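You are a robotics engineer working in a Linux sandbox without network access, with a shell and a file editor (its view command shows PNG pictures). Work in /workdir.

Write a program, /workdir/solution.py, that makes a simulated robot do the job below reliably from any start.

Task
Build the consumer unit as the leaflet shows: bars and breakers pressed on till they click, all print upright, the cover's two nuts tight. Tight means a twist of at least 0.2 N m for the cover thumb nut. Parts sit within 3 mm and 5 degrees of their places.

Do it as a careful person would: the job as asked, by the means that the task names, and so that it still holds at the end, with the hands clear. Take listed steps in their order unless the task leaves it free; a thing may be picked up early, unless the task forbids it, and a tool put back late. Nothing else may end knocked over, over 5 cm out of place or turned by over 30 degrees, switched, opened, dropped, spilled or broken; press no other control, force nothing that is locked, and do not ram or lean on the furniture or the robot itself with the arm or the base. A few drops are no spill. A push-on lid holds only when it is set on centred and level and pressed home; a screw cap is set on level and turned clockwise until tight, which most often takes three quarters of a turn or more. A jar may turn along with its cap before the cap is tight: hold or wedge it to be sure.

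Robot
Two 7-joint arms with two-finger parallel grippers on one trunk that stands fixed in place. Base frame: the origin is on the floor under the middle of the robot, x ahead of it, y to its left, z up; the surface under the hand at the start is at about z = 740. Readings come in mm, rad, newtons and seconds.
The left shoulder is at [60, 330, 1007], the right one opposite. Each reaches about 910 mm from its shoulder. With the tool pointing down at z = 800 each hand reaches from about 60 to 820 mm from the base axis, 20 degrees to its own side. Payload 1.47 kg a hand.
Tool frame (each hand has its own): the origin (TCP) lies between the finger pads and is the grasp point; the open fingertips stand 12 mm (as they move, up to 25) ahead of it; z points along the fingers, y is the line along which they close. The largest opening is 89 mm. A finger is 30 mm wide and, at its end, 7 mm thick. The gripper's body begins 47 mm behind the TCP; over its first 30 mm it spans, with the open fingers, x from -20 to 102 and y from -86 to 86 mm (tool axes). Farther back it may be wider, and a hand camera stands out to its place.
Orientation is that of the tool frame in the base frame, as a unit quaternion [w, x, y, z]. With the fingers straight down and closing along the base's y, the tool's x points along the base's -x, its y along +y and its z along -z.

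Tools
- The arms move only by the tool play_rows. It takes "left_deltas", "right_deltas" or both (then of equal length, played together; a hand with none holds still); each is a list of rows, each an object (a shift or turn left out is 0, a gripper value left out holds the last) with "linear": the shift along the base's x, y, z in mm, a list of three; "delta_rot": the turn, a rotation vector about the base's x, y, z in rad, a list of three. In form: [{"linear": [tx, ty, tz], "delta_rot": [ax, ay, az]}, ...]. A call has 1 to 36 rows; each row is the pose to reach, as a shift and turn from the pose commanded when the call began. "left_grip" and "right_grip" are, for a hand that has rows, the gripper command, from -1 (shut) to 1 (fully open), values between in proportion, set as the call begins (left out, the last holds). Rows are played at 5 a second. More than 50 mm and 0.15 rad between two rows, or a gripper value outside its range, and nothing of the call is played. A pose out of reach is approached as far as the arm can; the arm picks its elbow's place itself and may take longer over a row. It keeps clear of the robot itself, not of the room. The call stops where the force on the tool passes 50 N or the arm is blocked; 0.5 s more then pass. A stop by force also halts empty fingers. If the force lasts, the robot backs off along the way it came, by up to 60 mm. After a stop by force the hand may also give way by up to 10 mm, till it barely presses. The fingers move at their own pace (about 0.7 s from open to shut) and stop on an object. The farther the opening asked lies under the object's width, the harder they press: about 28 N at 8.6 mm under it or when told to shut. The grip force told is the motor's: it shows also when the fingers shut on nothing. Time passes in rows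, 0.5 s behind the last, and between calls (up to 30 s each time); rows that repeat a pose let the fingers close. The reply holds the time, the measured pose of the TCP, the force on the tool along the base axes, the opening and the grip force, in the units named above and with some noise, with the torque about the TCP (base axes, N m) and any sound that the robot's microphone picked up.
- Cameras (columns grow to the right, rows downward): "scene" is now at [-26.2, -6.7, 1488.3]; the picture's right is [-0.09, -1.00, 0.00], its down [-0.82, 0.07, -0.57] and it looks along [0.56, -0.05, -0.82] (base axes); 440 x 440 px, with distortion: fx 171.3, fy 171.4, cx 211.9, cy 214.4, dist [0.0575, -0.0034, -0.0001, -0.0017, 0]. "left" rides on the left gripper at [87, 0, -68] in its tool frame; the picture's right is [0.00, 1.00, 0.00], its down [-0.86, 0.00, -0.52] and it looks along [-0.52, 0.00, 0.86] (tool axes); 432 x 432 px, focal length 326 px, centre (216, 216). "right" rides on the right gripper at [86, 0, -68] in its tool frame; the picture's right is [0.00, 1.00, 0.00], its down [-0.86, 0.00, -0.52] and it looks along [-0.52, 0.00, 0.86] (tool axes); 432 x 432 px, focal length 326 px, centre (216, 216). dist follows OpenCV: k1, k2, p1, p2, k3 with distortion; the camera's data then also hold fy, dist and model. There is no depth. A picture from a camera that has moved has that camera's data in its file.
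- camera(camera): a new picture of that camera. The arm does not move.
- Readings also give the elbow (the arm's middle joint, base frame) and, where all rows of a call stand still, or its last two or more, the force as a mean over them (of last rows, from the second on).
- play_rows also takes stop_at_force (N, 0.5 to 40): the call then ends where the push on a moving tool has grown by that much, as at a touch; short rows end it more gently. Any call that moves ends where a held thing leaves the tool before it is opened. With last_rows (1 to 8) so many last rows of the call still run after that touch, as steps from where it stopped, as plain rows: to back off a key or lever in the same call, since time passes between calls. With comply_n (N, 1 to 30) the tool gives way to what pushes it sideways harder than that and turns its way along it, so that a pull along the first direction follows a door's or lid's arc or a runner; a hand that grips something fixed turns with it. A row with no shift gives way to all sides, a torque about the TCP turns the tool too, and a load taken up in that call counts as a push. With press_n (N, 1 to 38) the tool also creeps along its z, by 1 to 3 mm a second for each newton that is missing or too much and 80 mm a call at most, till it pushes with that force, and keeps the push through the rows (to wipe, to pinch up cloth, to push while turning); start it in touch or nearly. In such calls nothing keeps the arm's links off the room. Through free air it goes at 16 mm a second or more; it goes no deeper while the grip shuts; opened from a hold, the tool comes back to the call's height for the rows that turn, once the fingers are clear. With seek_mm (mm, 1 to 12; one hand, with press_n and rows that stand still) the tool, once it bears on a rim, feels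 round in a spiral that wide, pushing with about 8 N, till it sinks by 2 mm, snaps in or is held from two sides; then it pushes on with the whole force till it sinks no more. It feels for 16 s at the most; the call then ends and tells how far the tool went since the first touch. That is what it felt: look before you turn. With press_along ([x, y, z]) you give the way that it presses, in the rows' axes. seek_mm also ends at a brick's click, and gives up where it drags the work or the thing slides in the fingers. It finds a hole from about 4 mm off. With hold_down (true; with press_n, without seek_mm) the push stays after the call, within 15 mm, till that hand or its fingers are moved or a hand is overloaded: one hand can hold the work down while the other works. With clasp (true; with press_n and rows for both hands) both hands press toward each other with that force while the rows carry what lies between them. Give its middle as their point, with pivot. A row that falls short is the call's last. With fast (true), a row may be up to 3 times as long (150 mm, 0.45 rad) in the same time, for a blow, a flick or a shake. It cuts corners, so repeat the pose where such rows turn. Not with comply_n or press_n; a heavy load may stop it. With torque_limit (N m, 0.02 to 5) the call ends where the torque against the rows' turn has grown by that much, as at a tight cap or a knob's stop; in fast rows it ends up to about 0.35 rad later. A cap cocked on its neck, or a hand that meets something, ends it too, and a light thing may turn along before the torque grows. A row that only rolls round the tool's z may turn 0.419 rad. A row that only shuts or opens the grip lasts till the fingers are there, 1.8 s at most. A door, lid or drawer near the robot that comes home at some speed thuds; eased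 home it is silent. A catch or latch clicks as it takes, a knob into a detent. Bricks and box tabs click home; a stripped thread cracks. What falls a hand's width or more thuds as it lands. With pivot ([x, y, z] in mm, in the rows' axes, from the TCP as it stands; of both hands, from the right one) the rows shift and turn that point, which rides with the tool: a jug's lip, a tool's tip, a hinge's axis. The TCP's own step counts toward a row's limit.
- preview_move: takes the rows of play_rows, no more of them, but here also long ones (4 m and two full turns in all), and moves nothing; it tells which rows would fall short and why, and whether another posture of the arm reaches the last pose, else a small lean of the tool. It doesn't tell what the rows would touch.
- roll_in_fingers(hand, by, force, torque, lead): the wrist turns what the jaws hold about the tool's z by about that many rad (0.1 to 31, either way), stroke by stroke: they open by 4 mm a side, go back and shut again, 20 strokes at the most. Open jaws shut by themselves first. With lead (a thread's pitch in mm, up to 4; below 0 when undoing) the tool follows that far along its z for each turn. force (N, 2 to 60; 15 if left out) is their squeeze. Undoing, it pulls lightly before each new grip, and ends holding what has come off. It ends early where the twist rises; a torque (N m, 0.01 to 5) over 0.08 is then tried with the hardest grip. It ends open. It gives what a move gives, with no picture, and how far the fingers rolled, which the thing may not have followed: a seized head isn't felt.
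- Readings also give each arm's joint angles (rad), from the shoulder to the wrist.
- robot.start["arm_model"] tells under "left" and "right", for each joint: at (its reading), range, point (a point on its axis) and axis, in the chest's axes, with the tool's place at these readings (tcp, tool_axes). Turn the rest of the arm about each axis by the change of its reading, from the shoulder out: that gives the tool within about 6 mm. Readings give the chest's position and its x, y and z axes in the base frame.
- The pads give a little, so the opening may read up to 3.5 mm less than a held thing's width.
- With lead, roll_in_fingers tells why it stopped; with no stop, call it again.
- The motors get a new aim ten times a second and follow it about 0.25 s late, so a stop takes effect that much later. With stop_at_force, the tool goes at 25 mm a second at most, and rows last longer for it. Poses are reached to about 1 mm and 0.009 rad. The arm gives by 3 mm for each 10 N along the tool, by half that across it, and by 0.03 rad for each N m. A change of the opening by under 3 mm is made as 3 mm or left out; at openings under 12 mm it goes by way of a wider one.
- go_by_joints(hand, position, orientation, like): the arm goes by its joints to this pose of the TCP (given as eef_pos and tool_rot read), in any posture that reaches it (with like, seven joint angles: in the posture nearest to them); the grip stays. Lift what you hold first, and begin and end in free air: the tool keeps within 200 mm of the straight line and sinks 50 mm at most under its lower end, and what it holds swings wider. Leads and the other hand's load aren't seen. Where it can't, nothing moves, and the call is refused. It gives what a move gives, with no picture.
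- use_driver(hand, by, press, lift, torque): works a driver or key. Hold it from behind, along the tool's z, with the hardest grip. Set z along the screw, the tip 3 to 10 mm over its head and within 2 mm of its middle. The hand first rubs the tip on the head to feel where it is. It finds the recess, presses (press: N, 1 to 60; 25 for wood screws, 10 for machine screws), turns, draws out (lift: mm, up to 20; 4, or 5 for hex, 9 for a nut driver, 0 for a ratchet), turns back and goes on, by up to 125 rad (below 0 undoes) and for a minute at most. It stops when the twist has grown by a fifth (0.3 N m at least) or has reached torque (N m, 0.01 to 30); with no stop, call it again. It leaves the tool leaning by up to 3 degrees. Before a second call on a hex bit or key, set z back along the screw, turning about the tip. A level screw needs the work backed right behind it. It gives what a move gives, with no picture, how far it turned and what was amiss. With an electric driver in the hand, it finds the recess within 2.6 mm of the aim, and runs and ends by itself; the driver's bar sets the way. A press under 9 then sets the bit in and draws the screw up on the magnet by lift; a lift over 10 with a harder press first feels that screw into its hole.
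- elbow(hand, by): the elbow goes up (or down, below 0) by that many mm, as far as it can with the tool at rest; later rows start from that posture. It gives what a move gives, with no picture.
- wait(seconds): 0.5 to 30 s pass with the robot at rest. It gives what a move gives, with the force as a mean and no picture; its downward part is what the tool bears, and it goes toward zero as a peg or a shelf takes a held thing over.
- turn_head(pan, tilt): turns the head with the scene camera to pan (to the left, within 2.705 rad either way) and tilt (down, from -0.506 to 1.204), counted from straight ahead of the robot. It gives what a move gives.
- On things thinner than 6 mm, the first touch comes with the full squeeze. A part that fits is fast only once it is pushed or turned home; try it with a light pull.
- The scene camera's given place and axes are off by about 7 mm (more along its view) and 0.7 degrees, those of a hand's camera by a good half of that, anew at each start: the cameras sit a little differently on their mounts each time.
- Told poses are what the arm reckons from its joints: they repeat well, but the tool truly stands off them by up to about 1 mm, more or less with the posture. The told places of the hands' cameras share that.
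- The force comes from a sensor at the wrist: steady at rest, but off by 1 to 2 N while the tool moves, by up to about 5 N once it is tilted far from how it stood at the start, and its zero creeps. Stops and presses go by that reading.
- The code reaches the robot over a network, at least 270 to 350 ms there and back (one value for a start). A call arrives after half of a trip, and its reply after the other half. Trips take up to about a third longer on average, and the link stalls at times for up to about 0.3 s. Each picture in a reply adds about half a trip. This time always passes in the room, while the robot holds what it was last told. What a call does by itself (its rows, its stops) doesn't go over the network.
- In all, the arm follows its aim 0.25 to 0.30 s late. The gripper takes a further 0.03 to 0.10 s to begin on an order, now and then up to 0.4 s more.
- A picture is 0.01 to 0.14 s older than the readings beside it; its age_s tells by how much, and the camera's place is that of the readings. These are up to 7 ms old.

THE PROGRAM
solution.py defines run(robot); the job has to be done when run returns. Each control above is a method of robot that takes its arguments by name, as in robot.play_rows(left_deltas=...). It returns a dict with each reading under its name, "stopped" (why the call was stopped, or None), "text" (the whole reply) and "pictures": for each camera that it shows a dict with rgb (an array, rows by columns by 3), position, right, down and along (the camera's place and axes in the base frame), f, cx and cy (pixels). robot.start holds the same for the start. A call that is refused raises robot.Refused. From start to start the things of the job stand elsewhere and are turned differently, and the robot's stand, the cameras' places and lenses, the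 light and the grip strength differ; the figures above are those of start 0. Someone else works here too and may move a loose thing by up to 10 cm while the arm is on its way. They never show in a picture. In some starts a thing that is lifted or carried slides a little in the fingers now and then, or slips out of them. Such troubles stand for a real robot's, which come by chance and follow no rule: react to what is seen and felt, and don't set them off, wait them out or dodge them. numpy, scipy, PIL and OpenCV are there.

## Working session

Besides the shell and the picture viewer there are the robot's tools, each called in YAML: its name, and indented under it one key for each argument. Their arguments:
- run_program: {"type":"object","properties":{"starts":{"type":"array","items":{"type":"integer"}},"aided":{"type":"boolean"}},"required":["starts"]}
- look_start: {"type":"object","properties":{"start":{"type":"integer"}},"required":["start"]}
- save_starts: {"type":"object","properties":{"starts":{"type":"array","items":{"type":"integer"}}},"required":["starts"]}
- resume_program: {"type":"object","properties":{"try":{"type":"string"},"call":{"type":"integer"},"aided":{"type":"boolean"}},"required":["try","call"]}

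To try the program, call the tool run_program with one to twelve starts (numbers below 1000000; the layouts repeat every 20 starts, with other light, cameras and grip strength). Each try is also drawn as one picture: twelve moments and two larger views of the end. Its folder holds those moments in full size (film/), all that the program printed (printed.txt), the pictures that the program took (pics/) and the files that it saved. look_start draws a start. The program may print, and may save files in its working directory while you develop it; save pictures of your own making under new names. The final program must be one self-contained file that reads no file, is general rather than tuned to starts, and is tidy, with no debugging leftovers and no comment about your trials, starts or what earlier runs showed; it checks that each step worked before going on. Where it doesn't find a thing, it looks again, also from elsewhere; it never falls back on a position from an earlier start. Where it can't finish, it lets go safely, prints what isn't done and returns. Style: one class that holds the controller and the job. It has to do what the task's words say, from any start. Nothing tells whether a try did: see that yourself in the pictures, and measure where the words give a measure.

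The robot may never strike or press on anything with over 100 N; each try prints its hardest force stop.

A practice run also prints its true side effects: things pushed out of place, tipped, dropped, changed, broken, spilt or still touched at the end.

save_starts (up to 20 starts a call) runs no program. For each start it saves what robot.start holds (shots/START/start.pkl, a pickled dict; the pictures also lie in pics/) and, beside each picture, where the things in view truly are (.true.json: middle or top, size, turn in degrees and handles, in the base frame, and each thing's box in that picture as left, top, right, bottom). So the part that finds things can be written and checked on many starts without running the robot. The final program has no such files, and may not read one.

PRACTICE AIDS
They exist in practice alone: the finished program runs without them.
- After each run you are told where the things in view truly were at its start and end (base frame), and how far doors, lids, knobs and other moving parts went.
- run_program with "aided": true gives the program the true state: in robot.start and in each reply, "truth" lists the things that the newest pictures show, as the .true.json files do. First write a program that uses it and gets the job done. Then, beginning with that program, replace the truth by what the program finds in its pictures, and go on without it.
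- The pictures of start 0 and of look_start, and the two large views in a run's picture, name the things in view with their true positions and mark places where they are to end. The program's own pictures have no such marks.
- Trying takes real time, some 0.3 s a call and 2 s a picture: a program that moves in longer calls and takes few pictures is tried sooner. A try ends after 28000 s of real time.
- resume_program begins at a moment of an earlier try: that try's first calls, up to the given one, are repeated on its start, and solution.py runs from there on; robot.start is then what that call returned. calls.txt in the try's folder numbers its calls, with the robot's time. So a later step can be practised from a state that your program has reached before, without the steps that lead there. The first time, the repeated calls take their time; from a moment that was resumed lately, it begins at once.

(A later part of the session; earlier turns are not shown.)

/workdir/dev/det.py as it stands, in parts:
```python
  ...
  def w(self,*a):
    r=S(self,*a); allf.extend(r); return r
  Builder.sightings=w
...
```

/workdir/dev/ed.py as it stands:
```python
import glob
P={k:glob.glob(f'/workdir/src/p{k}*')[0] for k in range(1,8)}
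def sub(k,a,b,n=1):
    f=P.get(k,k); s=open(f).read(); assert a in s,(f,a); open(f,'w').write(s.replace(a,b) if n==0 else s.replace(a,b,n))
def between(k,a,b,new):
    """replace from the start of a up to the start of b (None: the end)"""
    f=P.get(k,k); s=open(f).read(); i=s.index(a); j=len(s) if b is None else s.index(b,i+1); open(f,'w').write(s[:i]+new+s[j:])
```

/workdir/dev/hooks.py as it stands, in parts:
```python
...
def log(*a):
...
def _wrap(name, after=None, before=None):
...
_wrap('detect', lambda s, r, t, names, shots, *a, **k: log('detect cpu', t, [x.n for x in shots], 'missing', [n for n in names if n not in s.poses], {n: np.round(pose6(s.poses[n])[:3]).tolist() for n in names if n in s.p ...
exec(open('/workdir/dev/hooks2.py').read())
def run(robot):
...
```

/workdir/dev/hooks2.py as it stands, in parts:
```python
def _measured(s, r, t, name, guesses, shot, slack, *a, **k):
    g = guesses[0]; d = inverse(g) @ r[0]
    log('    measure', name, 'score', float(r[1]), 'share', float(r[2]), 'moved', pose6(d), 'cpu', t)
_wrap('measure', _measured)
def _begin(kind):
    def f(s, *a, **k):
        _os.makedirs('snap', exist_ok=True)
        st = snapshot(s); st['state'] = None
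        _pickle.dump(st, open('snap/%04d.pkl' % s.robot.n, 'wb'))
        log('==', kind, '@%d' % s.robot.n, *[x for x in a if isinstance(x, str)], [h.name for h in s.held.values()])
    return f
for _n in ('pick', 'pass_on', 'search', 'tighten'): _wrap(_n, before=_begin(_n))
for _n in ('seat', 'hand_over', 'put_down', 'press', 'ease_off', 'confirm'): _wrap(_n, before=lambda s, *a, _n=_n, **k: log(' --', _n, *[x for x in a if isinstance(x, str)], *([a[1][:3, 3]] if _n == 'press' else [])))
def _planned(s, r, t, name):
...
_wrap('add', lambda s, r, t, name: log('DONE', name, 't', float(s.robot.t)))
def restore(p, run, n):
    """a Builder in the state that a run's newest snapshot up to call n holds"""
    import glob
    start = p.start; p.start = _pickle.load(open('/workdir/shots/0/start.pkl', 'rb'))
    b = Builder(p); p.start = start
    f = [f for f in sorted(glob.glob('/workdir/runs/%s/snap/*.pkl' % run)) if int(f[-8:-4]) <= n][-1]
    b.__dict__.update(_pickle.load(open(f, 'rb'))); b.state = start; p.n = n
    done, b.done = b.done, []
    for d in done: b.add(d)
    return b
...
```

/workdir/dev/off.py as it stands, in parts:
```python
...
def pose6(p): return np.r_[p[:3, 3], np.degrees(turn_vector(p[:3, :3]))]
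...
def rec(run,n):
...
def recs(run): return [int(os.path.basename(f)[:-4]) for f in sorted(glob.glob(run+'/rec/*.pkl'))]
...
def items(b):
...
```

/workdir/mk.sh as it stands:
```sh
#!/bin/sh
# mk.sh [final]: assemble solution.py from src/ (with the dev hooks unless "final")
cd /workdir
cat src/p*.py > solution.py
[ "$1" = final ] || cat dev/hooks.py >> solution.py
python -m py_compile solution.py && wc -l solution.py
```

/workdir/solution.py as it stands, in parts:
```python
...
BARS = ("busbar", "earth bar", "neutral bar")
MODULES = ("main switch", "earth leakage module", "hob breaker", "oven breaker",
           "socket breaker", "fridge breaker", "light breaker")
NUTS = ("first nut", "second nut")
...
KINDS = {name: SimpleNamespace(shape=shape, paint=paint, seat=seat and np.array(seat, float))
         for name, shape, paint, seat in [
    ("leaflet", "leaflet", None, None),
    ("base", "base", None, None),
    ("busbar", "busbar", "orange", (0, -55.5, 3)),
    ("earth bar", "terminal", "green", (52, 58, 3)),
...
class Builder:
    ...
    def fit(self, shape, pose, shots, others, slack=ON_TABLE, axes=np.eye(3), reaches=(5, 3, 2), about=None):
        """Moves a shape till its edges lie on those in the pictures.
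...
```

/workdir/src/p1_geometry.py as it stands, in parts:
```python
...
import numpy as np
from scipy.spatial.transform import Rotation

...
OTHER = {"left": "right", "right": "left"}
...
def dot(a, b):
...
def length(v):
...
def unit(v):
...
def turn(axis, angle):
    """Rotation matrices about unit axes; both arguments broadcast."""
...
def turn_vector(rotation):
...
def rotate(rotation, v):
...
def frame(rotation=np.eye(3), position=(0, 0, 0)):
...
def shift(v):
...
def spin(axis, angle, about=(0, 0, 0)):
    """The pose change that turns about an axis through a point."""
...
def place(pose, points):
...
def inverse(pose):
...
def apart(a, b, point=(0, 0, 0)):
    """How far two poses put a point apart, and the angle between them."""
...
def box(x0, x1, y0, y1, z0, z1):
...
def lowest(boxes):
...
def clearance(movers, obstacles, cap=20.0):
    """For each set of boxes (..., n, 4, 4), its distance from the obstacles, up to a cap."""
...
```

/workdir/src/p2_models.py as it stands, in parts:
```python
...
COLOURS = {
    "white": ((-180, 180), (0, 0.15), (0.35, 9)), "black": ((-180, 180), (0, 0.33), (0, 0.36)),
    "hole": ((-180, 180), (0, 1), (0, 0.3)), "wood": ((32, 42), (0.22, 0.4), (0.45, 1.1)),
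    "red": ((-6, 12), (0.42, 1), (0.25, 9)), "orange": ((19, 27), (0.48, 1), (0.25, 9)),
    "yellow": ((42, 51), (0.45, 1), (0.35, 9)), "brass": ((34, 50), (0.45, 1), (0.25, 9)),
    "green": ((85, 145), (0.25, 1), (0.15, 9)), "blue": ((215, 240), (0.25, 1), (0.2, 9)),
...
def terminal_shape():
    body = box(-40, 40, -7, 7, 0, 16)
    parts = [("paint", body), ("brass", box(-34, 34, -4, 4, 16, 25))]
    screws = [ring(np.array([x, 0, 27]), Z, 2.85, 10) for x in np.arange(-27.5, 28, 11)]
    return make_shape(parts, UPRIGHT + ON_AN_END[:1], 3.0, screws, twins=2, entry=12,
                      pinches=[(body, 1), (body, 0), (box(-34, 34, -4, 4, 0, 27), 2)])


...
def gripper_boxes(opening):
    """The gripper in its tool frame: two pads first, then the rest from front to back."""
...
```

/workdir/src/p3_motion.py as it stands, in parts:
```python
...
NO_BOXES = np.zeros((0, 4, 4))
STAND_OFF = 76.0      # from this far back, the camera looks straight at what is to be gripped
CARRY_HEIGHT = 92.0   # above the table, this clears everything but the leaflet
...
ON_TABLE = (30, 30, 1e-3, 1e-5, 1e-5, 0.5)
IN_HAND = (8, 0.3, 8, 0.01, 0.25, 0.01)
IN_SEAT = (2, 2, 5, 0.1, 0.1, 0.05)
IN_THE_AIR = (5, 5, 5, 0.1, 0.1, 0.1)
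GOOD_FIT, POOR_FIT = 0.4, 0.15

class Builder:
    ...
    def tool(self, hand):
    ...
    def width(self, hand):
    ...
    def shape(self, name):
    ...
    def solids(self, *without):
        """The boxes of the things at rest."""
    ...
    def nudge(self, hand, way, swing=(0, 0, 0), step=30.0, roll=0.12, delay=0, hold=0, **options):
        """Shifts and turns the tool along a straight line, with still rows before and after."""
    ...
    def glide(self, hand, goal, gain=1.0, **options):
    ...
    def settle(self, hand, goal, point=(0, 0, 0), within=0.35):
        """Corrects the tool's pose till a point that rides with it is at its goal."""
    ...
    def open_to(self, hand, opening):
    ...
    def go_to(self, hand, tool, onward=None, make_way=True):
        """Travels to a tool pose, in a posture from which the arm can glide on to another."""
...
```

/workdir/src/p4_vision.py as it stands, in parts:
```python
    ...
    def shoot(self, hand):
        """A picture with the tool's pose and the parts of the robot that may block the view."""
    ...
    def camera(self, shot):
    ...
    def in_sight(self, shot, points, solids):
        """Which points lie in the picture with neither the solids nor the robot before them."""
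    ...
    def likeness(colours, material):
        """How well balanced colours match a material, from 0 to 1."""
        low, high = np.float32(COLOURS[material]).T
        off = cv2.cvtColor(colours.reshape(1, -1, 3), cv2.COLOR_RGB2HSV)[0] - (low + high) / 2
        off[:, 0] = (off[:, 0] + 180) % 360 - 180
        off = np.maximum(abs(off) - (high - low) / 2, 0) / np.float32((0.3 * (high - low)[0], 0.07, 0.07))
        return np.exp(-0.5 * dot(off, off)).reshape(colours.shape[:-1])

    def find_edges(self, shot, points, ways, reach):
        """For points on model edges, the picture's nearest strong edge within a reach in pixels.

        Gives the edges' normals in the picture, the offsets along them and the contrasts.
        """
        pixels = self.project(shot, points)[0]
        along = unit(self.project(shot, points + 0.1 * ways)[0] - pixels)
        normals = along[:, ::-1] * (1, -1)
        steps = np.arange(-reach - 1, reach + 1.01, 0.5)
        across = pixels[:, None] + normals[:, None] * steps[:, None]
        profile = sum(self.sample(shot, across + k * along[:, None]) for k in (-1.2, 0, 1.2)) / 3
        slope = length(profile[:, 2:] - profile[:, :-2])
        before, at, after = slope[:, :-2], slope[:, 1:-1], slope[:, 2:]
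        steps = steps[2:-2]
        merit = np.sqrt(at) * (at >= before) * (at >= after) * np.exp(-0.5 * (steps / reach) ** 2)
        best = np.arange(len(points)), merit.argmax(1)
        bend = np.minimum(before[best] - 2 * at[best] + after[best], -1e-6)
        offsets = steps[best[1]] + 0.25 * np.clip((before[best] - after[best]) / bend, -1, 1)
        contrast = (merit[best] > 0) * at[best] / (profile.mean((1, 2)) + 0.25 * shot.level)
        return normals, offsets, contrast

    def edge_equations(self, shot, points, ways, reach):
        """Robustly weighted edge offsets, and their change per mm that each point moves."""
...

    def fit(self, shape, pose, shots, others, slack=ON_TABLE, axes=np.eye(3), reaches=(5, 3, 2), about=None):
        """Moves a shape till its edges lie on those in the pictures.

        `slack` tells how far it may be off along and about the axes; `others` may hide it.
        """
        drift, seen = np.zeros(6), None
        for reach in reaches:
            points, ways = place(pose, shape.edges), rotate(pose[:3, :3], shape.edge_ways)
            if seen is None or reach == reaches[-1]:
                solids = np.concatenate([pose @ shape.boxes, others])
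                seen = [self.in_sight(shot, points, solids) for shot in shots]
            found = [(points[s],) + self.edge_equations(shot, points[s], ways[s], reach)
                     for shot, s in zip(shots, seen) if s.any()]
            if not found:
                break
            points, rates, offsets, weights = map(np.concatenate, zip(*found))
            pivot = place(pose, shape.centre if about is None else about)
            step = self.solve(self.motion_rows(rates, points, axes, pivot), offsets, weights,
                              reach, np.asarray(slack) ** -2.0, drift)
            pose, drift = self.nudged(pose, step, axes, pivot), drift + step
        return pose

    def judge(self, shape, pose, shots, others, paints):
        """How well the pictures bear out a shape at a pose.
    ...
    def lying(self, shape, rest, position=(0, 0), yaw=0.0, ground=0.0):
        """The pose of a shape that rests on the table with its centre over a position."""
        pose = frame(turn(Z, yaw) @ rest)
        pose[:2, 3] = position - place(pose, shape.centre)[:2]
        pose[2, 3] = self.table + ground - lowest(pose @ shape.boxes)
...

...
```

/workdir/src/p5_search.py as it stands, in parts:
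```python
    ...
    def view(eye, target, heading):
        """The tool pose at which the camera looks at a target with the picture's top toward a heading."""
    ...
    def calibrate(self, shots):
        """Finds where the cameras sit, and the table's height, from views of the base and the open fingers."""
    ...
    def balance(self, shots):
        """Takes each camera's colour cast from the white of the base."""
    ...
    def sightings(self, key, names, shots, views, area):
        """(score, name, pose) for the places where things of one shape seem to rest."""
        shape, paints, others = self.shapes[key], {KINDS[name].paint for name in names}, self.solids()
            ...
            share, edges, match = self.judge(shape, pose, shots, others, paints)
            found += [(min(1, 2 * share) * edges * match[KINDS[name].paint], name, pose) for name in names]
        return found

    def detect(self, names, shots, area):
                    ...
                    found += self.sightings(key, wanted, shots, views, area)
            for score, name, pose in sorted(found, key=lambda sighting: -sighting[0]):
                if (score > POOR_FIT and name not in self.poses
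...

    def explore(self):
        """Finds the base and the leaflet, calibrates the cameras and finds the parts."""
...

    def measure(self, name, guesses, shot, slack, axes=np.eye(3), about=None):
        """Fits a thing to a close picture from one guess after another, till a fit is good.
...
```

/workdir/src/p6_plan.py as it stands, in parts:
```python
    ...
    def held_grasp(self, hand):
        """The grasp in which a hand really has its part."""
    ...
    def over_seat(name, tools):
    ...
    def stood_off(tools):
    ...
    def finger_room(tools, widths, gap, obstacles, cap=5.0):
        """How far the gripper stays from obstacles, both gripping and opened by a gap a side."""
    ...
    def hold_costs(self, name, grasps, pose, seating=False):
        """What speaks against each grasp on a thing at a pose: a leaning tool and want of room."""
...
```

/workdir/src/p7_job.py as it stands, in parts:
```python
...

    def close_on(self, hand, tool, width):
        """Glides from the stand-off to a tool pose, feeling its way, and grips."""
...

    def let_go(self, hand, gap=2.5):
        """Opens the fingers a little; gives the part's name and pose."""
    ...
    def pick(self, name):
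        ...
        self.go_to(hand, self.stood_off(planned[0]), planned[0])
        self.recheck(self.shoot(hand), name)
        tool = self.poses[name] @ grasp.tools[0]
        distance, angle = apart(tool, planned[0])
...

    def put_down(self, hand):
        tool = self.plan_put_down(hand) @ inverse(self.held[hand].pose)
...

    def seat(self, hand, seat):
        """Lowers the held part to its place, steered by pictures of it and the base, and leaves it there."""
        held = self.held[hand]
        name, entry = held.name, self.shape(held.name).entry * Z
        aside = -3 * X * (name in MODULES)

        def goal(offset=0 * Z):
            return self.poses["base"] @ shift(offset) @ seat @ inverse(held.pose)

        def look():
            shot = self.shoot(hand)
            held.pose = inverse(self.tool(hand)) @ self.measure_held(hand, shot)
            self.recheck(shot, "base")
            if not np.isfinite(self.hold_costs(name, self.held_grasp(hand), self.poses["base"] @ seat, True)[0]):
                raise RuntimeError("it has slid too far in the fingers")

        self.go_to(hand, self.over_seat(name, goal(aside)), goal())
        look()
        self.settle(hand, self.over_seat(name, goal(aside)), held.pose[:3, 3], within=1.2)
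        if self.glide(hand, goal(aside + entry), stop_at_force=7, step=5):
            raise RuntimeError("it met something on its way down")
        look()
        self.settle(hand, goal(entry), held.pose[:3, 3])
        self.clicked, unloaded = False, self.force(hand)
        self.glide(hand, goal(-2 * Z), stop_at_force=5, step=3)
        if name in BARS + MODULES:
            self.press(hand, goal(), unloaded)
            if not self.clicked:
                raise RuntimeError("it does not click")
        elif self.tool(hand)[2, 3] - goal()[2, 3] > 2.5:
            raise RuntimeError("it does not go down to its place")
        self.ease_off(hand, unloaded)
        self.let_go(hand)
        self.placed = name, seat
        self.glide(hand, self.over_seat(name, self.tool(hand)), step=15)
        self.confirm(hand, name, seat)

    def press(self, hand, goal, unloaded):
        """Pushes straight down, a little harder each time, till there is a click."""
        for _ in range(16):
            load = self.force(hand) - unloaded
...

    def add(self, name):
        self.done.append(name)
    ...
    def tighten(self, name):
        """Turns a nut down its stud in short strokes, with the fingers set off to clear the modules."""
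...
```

View /tmp/m.png

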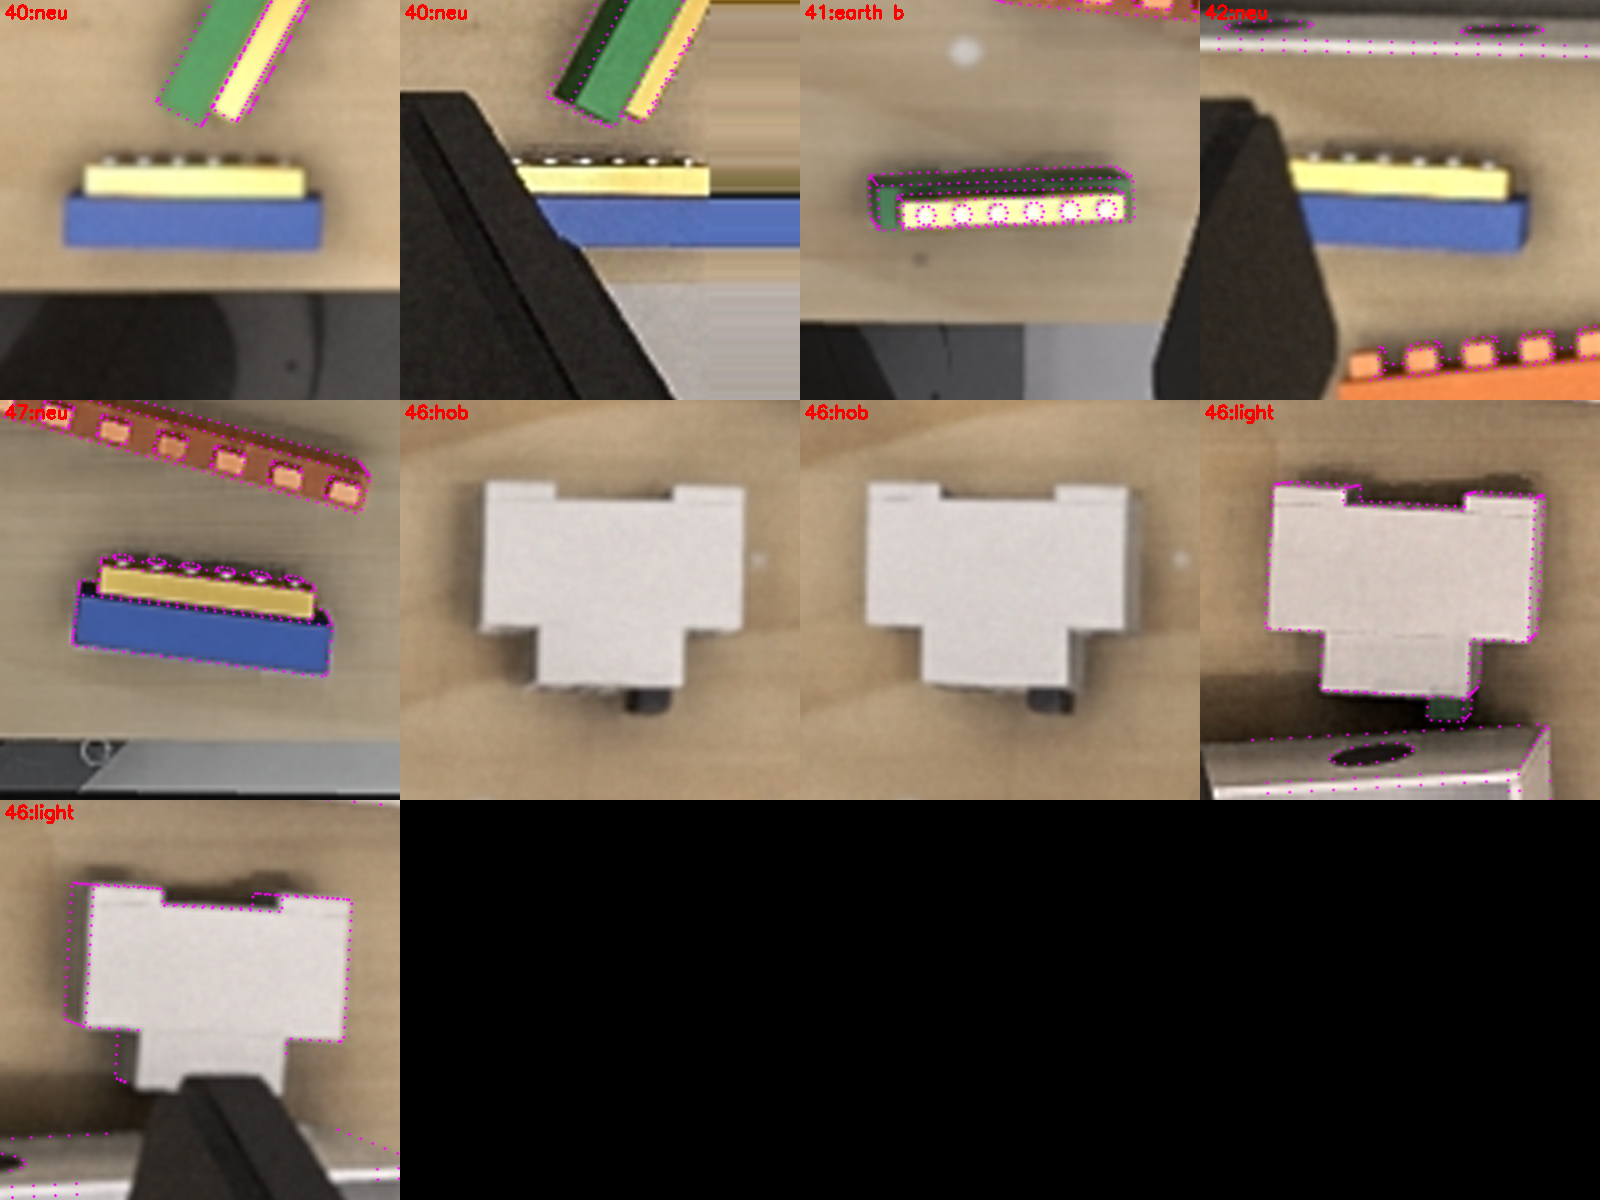

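```bash
cd /workdir/dev && python - <<'E'
from ed import *
sub(2,'''[("paint", body), ("brass", box(-34''','''[("paint", body), ("metal", box(-34''')
sub(2,'''"black": ((-180, 180), (0, 0.33), (0, 0.36))''','''"black": ((10, 60), (0, 0.36), (0, 0.38))''')
sub(2,'''"brass": ((34, 50), (0.45, 1)''','''"brass": ((34, 58), (0.44, 1)''')
between(4,"        low, high = np.float32(COLOURS","    def find_edges",'''        low, high = np.float32(COLOURS[material]).T
        hsv = cv2.cvtColor(colours.reshape(1, -1, 3), cv2.COLOR_RGB2HSV)[0]
        off = hsv - (low + high) / 2
        off[:, 0] = ((off[:, 0] + 180) % 360 - 180) * (hsv[:, 1] > 0.14)
        off = np.maximum(abs(off) - (high - low) / 2, 0) / np.float32((0.3 * (high - low)[0], 0.07, 0.07))
        return np.exp(-0.5 * dot(off, off)).reshape(colours.shape[:-1])

''')
sub(1,'from scipy.spatial','from scipy.optimize import linear_sum_assignment\nfrom scipy.spatial')
sub(5,'"""(score, name, pose) for the places where things of one shape seem to rest."""','"""The poses in which things of one shape seem to rest, each with a score for every name."""')
sub(5,'''            found += [(min(1, 2 * share) * edges * match[KINDS[name].paint], name, pose) for name in names]
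''','''            scores = {name: min(1, 2 * share) * edges * match[KINDS[name].paint] for name in names}
            found.append(SimpleNamespace(pose=pose, boxes=pose @ shape.boxes, scores=scores))
''')
between(5,"            for score, name, pose in sorted(found","    def explore",'''            taken, distinct = self.solids(), []
            for seen in sorted(found, key=lambda seen: -max(seen.scores.values())):
                if max(seen.scores.values()) > POOR_FIT and clearance(seen.boxes, taken) > -2.5:
                    taken = np.concatenate([taken, seen.boxes])
                    distinct.append(seen)
            scores = np.array([[seen.scores.get(name, 0) for seen in distinct] for name in names])
            for i, j in zip(*linear_sum_assignment(scores, maximize=True)):
                if scores[i, j] > FAIR_FIT:
                    self.poses[names[i]] = distinct[j].pose
                    self.spots.append(place(distinct[j].pose, self.shape(names[i]).centre)[:2])

''')
sub(3,'GOOD_FIT, POOR_FIT = 0.4, 0.15','GOOD_FIT, FAIR_FIT, POOR_FIT = 0.5, 0.3, 0.2')
sub('det.py','allf.extend(r)','allf.extend((sc,n,x.pose) for x in r for n,sc in x.scores.items())')
sub('det.py',"else 4)","else 5)",0)
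E
python det.py 40 41 42 43 44 45 46 47 48 49 53
```

```text
40 t5  lel 61/28 bub 82/21 eab 68/35 neb 71/42 mas 82/35 eam 77/15 hob 77/35 ovb 67/18 sob 59/16 frb 88/16 lib 61/16 coc 79/9  fin 64/4 
41 t5  lel 65/34 bub 82/63 eab 67/21 neb 69/34 mas 71/16 eam 81/16 hob 86/59 ovb 80/29 sob 81/21 frb 82/12 lib 73/18 coc 81/27 fin 57/5 
42 t5  lel 61/49 bub 79/32 eab 78/6  neb 72/43 mas 76/25 eam 79/8  hob 78/43 ovb 78/22 sob 71/13 frb 82/23 lib 82/16 coc 80/3  fin 69/4 
43 t5  lel 78/22 bub 81/35 eab 68/41 neb 72/43 mas 79/16 eam 75/16 hob 73/31 ovb 66/34 sob 78/19 frb 65/19 lib 78/22 coc 81/2  fin 76/4 
44 t6  lel 58/28 bub 74/50 eab 78/45 neb 70/30 mas 37/20 eam 72/37 hob 74/37 ovb 72/25 sob 78/20 frb 69/20 lib 84/20 coc 81/8  fin 45/4 
45 t5  lel 77/38 bub 82/36 eab 68/58 neb 70/36 mas 78/20 eam 89/20 hob 78/62 ovb 81/27 sob 81/26 frb 81/26 lib 85/26 coc 80/18 fin 66/40
46 t6  lel 80/37 bub 88/29 eab 71/33 neb 74/32 mas 81/16 eam 69/16 hob 61/67 ovb 71/26 sob 72/15 frb 74/15 lib 74/16 coc 82/14 fin 69/6 
47 t5  lel 53/12 bub 74/47 eab 77/41 neb 78/43 mas 80/30 eam 83/9  hob 80/48 ovb 76/39 sob 76/23 frb 83/17 lib 82/23 coc 78/20 fin 78/4 
48 t6  lel 74/40 bub 81/32 eab 71/54 neb 76/39 mas 77/21 eam 82/21 hob 71/50 ovb 80/31 sob 82/21 frb 80/21 lib 87/21 coc 85/20 fin 71/37
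49 t5  lel 53/36 bub 85/18 eab 74/39 neb 76/35 mas 77/26 eam 76/9  hob 70/27 ovb 68/21 sob 74/18 frb 73/9  lib 86/14 coc 83/2  fin 62/4 
53 t5  lel 76/23 bub 85/21 eab 80/46 neb 71/25 mas 76/18 eam 76/18 hob 78/42 ovb 73/26 sob 76/18 frb 82/18 lib 81/34 coc 79/17 fin 80/5 
```

```bash
cd /workdir/dev && cat > t13.py <<'E'
from off import *
import det
b=det.b
for s,name,ns in ((45,'busbar',(49,52,56)),(47,'busbar',(51,53,55)),(45,'earth bar',(92,95,98)),(47,'earth bar',(93,96,100)),(40,'busbar',(50,)),(40,'busbar',(62,66,69)),(45,'earth bar',(81,)),(47,'earth bar',(83,))):
    run=f'/workdir/runs/014_start{s}'
    R=[rec(run,k) for k in recs(run)[:16]]; b.__dict__.update(R[-1][1]); b.calibrate([r[0] for r in R]); b.balance([r[0] for r in R]); M=dict(b.mount); G=dict(b.gains)
    P0=None
    for n in ns:
        shot,st,truth=rec(run,n); b.__dict__.update(st); b.mount=M; b.gains=G
        if P0 is None: P0=b.held[shot.hand].pose
        sh=b.shape(name); o='%d %s %d '%(s,name,n)
        for re in ((3,2,2),(8,5,3,2,2)):
            p=b.fit(sh,shot.tool@P0,[shot],NO_BOXES,IN_HAND,shot.tool[:3,:3],re,b.held[shot.hand].grasp.contacts[0])
            j=b.judge(sh,p,[shot],NO_BOXES,[KINDS[name].paint]); o+=str(pose6(inverse(P0)@inverse(shot.tool)@p))+' %.2f %.2f %.2f | '%(j[0],j[1],*j[2].values())
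        print(o)
E
python t13.py
```

```text
45 busbar 49 [-0.82  0.11 -0.58  0.41  0.15 -0.03] 0.83 0.78 0.69 | [-0.9   0.16 -0.63  0.64  0.23 -0.05] 0.83 0.80 0.69 | 
45 busbar 52 [-1.02  0.02 -0.9   0.17  0.48 -0.03] 0.82 0.77 0.87 | [-1.01  0.03 -0.86  0.21  0.49 -0.03] 0.82 0.77 0.87 | 
45 busbar 56 [-0.28 -0.03 -0.29  0.07 -0.03 -0.15] 0.83 0.80 0.88 | [-0.62 -0.02 -0.55  0.06  0.2  -0.13] 0.83 0.79 0.88 | 
47 busbar 51 [ 0.5  -0.07  0.28 -0.13 -0.94 -0.16] 0.73 0.81 0.66 | [ 0.51 -0.12  0.28 -0.27 -0.96 -0.18] 0.72 0.81 0.67 | 
47 busbar 53 [ 0.08  0.05  0.61  0.05 -0.75 -0.07] 0.73 0.81 0.92 | [ 0.04  0.02  0.66 -0.01 -0.78 -0.07] 0.73 0.81 0.92 | 
47 busbar 55 [ 0.08  0.11  0.66  0.21 -0.56 -0.02] 0.73 0.82 0.92 | [ 0.03  0.08  0.68  0.1  -0.81 -0.04] 0.73 0.80 0.92 | 
45 earth bar 92 [-1.71  0.04 -0.23 -0.29 -0.02 -0.07] 0.83 0.76 0.78 | [-1.49  0.03  1.2  -0.24  0.96 -0.04] 0.83 0.72 0.83 | 
45 earth bar 95 [-0.82 -0.02  0.61 -0.22  1.14  0.14] 0.82 0.60 0.78 | [-1.31 -0.06  1.25 -0.24  0.64  0.07] 0.82 0.78 0.82 | 
45 earth bar 98 [ 0.73 -0.13  1.62 -0.34 -0.51  0.06] 0.82 0.62 0.81 | [-0.21 -0.09  2.06 -0.31  0.03  0.05] 0.82 0.78 0.80 | 
47 earth bar 93 [-1.18 -0.01 -0.65 -0.06  1.71 -0.25] 0.84 0.53 0.82 | [ 0.68  0.01 -1.89  0.03 -0.24 -0.15] 0.84 0.67 0.84 | 
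47 earth bar 96 [-0.82 -0.   -0.24 -0.21  2.11 -0.13] 0.82 0.54 0.86 | [ 1.14 -0.01 -1.87 -0.18  0.74 -0.08] 0.83 0.80 0.91 | 
47 earth bar 100 [-1.74  0.01 -0.89 -0.11  1.44 -0.12] 0.83 0.55 0.52 | [-0.37  0.01 -1.98 -0.09  1.43 -0.09] 0.83 0.61 0.45 | 
40 busbar 50 [-0.83  1.63 -0.1  -0.06  0.36  0.1 ] 0.68 0.44 0.59 | [-0.82  1.59 -0.1  -0.06  0.36  0.06] 0.68 0.44 0.59 | 
40 busbar 62 [ 0.14  0.08  0.85 -0.12  0.08 -0.05] 0.84 0.52 0.34 | [ 0.52  0.13  1.01 -0.36  0.06  0.33] 0.84 0.54 0.32 | 
40 busbar 66 [-1.76 -0.1  -0.21  0.02  0.59 -0.28] 0.83 0.46 0.50 | [-6.03 -0.05 -2.68  0.02  2.08 -0.23] 0.83 0.45 0.54 | 
40 busbar 69 [ 1.2   0.02  1.27 -0.08 -0.09  0.32] 0.83 0.48 0.28 | [ 1.72  0.11  1.9  -0.01 -0.22  0.38] 0.82 0.50 0.24 | 
45 earth bar 81 [-0.02 -1.95  3.38 -1.36  0.17 -0.2 ] 0.85 0.82 1.00 | [-0.05 -2.89  4.42 -1.78  0.18 -0.21] 0.85 0.87 1.00 | 
47 earth bar 83 [-0.11  3.88 -3.41  0.26 -0.04 -0.28] 0.91 0.63 0.84 | [-0.25  7.07 -5.46  4.36 -0.03 -0.42] 0.93 0.56 0.86 | 
```

```bash
cd /workdir/dev && python - <<'E'
from ed import *
between(5,"    def measure(self",None,'''    def measure(self, name, guesses, shot, slack, axes=np.eye(3), shape=None):
        """Fits a thing to a close picture from several guesses.

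        Gives the best pose, its score and the share of the thing that is in view.
        """
        shape, paint, others, fits = shape or self.shape(name), KINDS[name].paint, self.others(name), []
        for guess in guesses:
            pose = self.fit(shape, guess, [shot], others, slack, axes, (8, 5, 3, 2, 2) if any(slack) else ())
            share, edges, match = self.judge(shape, pose, [shot], others, [paint])
            fits.append((pose, edges * np.sqrt(match[paint]), share))
        return max(fits, key=lambda fit: fit[1])

    def recheck(self, shot, wanted):
        """Refits a thing and its neighbours to a close picture; what is gone counts as lost."""
        centre = self.poses[wanted][:3, 3]
        for name, old in list(self.poses.items()):
            shape = self.shape(name)
            if name != "leaflet" and length(old[:3, 3] - centre) < shape.radius + 90:
                guess = shift((self.table - lowest(old @ shape.boxes)) * Z) @ old
                pose, score, share = self.measure(name, [guess], shot, NEAR_TABLE if name == wanted else ON_TABLE)
                if name != wanted and share < (0.6 if shape.radius < 100 else 0.3):
                    continue
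                if score > FAIR_FIT:
                    self.poses[name] = pose
                else:
                    self.lost[name] = self.poses.pop(name)[:3, 3]
        if self.lost:
            raise RuntimeError(", ".join(self.lost) + " no longer in place")

    def traced(self, shape, pose, shot):
        """A shape with only the edges that a picture shows well, moved to just where it shows them."""
        points, ways = place(pose, shape.edges), rotate(pose[:3, :3], shape.edge_ways)
        rates, offsets, weights = self.edge_equations(shot, points, ways, 2)
        keep = (weights > 0.6) & self.in_sight(shot, points, pose @ shape.boxes)
        points = points + rates * (offsets / np.maximum(dot(rates, rates), 1e-6))[:, None]
        points += 1.5 * unit(self.camera(shot)[:3, 3] - points)
        return SimpleNamespace(**{**vars(shape), "edges": place(inverse(pose), points[keep]),
                                  "edge_ways": shape.edge_ways[keep]})

    def slid_poses(self, hand):
        """Poses that the part in a hand may have slid to, turning between the pads."""
        held = self.held[hand]
        contact = place(held.pose, held.grasp.contacts[0])
        return np.array([self.tool(hand) @ shift((x, 0, z)) @ spin(Y, angle, contact) @ held.pose
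                         for angle in (0, 0.12, -0.12, 0.25, -0.25) for x in (0, 4, -4, 8, -8) for z in (0, 4, -4, 8)])

    def track(self, hand):
        """Looks whether the part has slid in the fingers, and notes how it lies now; gives the picture."""
        shot = self.shoot(hand)
        held, axes = self.held[hand], shot.tool[:3, :3]
        steady = self.measure(held.name, [shot.tool @ held.pose], shot, (0,), axes, held.shape)[1]
        pose, score, _ = self.measure(held.name, self.slid_poses(hand), shot, IN_HAND, axes, held.shape)
        if score < POOR_FIT:
            raise RuntimeError("it cannot be made out in the fingers")
        if score > 1.15 * steady:
            held.pose = inverse(shot.tool) @ pose
        return shot
''')
sub(4,", reaches=(5, 3, 2), about=None):",", reaches=(5, 3, 2)):")
sub(4,"place(pose, shape.centre if about is None else about)","place(pose, shape.centre)")
sub(3,'''IN_HAND = (8, 0.3, 8, 0.01, 0.25, 0.01)''','''NEAR_TABLE = (30, 30, 0.1, 1e-5, 1e-5, 0.5)
IN_HAND = (8, 0.03, 8, 0.001, 0.25, 0.001)''')
between(7,"    def close_on","    def let_go",'''    def close_on(self, hand, name, grasp, pose, first_shot, slack):
        """Glides from the stand-off to a grasp, feeling its way, and grips; notes how the part is held."""
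        tool, opening, shape = pose @ grasp.tools[0], self.width(hand), self.shape(name)
        self.glide(hand, tool @ shift(-0.9 * STAND_OFF * Z))
        self.glide(hand, tool, stop_at_force=7, step=5)
        gripped = apart(self.tool(hand), tool)[0] < 3
        if gripped:
            self.settle(hand, tool, within=1.0)
            self.open_to(hand, 0)
            gripped = abs(self.width(hand) - grasp.widths[0] + 1) < 3
        if not gripped:
            self.open_to(hand, opening)
            self.nudge(hand, -STAND_OFF * tool[:3, 2])
            raise RuntimeError("the fingers did not get hold of it")
        shot = self.shoot(hand)
        pose = self.fit(shape, pose, [first_shot, shot], self.others(name), slack, reaches=(6, 4, 3, 2, 2))
        off = inverse(shot.tool) @ pose @ grasp.tools[0]
        pose = frame(turn(Y, turn_vector(off[:3, :3])[1]), off[:3, 3] * (1, 0, 1)) @ inverse(grasp.tools[0])
        self.held[hand] = SimpleNamespace(name=name, pose=pose, grasp=grasp,
                                          shape=self.traced(shape, shot.tool @ pose, shot))

''')
between(7,"        self.recheck(self.shoot(hand), name)\n        tool =","    def put_down",'''        shot = self.shoot(hand)
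        self.recheck(shot, name)
        distance, angle = apart(self.poses[name] @ grasp.tools[0], planned[0])
        if distance > 12 or angle > 0.2 or not np.isfinite(self.hold_costs(name, grasp, self.poses[name])[0]):
            raise RuntimeError("it has to be taken in another way")
        self.close_on(hand, name, grasp, self.poses[name], shot, NEAR_TABLE)
        del self.poses[name]
        self.nudge(hand, CARRY_HEIGHT * Z, step=15)
        self.track(hand)

    def hand_over(self, giver, grasp, pose):
        taker, held = OTHER[giver], self.held[giver]
        self.open_to(taker, grasp.widths[0] + 12)
        self.go_to(giver, pose @ inverse(held.pose))
        self.track(giver)
        tool = self.tool(giver) @ held.pose @ grasp.tools[0]
        self.go_to(taker, self.stood_off(tool), tool, make_way=False)
        shot = self.shoot(taker)
        seen, score, _ = self.measure(held.name, self.slid_poses(giver)[:20], shot, IN_THE_AIR)
        if score < POOR_FIT:
            raise RuntimeError("it cannot be made out in the fingers")
        giver_boxes = self.tool(giver) @ gripper_boxes(self.width(giver))
        if self.finger_room(seen @ grasp.tools, grasp.widths, 6, giver_boxes)[0] < 0:
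            raise RuntimeError("it has slid into the way")
        self.close_on(taker, held.name, grasp, seen, shot, IN_THE_AIR)
        self.let_go(giver, gap=5)
        self.nudge(giver, -STAND_OFF * self.tool(giver)[:3, 2])
        self.track(taker)

''')
between(7,"    def seat(self","    def add(self",'''    def seat(self, hand, seat):
        """Lowers the held part to its place, steered by pictures of it and the base, and leaves it there."""
        held = self.held[hand]
        name, entry = held.name, self.shape(held.name).entry * Z
        aside = -3 * X * (name in MODULES)

        def goal(offset=0 * Z):
            return self.poses["base"] @ shift(offset) @ seat @ inverse(held.pose)

        def look():
            self.recheck(self.track(hand), "base")
            if not np.isfinite(self.hold_costs(name, self.held_grasp(hand), self.poses["base"] @ seat, True)[0]):
                raise RuntimeError("it has slid too far in the fingers")

        def height():
            return self.tool(hand)[2, 3] - goal()[2, 3]

        self.go_to(hand, self.over_seat(name, goal(aside)), goal())
        look()
        self.settle(hand, self.over_seat(name, goal(aside)), held.pose[:3, 3], within=1.2)
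        if self.glide(hand, goal(aside + entry), stop_at_force=7, step=5):
            raise RuntimeError("it met something on its way down")
        look()
        self.settle(hand, goal(entry), held.pose[:3, 3])
        self.clicked = False
        self.glide(hand, goal(-2 * Z), stop_at_force=4, step=3)
        snaps = name in BARS + MODULES
        self.push(hand, 10 if snaps else 3)
        if height() > (6.5 if snaps else 2.5):
            self.push(hand, 10, seek_mm=3)
        home = height() < (6.5 if snaps else 2.5)
        if home and snaps:
            self.press_home(hand)
        self.push(hand, 1)
        if not home:
            raise RuntimeError("it does not go down to its place")
        self.let_go(hand)
        self.glide(hand, self.over_seat(name, self.tool(hand)), step=15)
        self.confirm(hand, name, seat)

    def push(self, hand, newtons, **options):
        """Presses straight down with a force, and gives way to the sides."""
        options = options or {"comply_n": 1.5}
        self.nudge(hand, (0, 0, 0), hold=6, press_n=newtons, press_along=[0, 0, -1], **options)

    def press_home(self, hand):
        """Presses harder and harder till there is a click, then eases off gently."""
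        used = []
        for newtons in (18, 25, 32, 38, 38):
            if not self.clicked:
                self.push(hand, newtons)
                used.append(newtons - 12)
        for newtons in sorted(set(used), reverse=True):
            self.push(hand, newtons)

    def confirm(self, hand, name, seat):
        shot = self.shoot(hand)
        self.recheck(shot, "base")
        pose, score, _ = self.measure(name, [self.poses["base"] @ seat], shot, IN_SEAT)
        if name in NUTS:
            self.tighten(name)
        self.add(name)

''')
sub('hooks2.py',"""    log('    measure', name, 'score', float(r[1]), 'share', float(r[2]), 'moved', pose6(d), 'cpu', t)""","""    if name == s._want or len(guesses) > 1 or r[1] < 0.4 and r[2] > 0.3 or slack != ON_TABLE: log('    measure', name, len(guesses), 'score', float(r[1]), 'share', float(r[2]), 'moved', pose6(d), *(['cpu', t] if t > 0.3 else []))""")
sub('hooks2.py',"def _begin","Builder._want = None\ndef _begin")
sub('hooks2.py',"('seat', 'hand_over', 'put_down', 'press', 'ease_off', 'confirm')","('seat', 'hand_over', 'put_down', 'press_home', 'confirm')")
sub('hooks2.py',"def restore(","""_wrap('close_on', lambda s, r, t, hand, name, grasp, *a: log('    gripped off', pose6(s.held[hand].pose @ grasp.tools[0]), 'traced', len(s.held[hand].shape.edges)))
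def restore(""")
E
cd .. && ./mk.sh
```

```text
1655 solution.py
```

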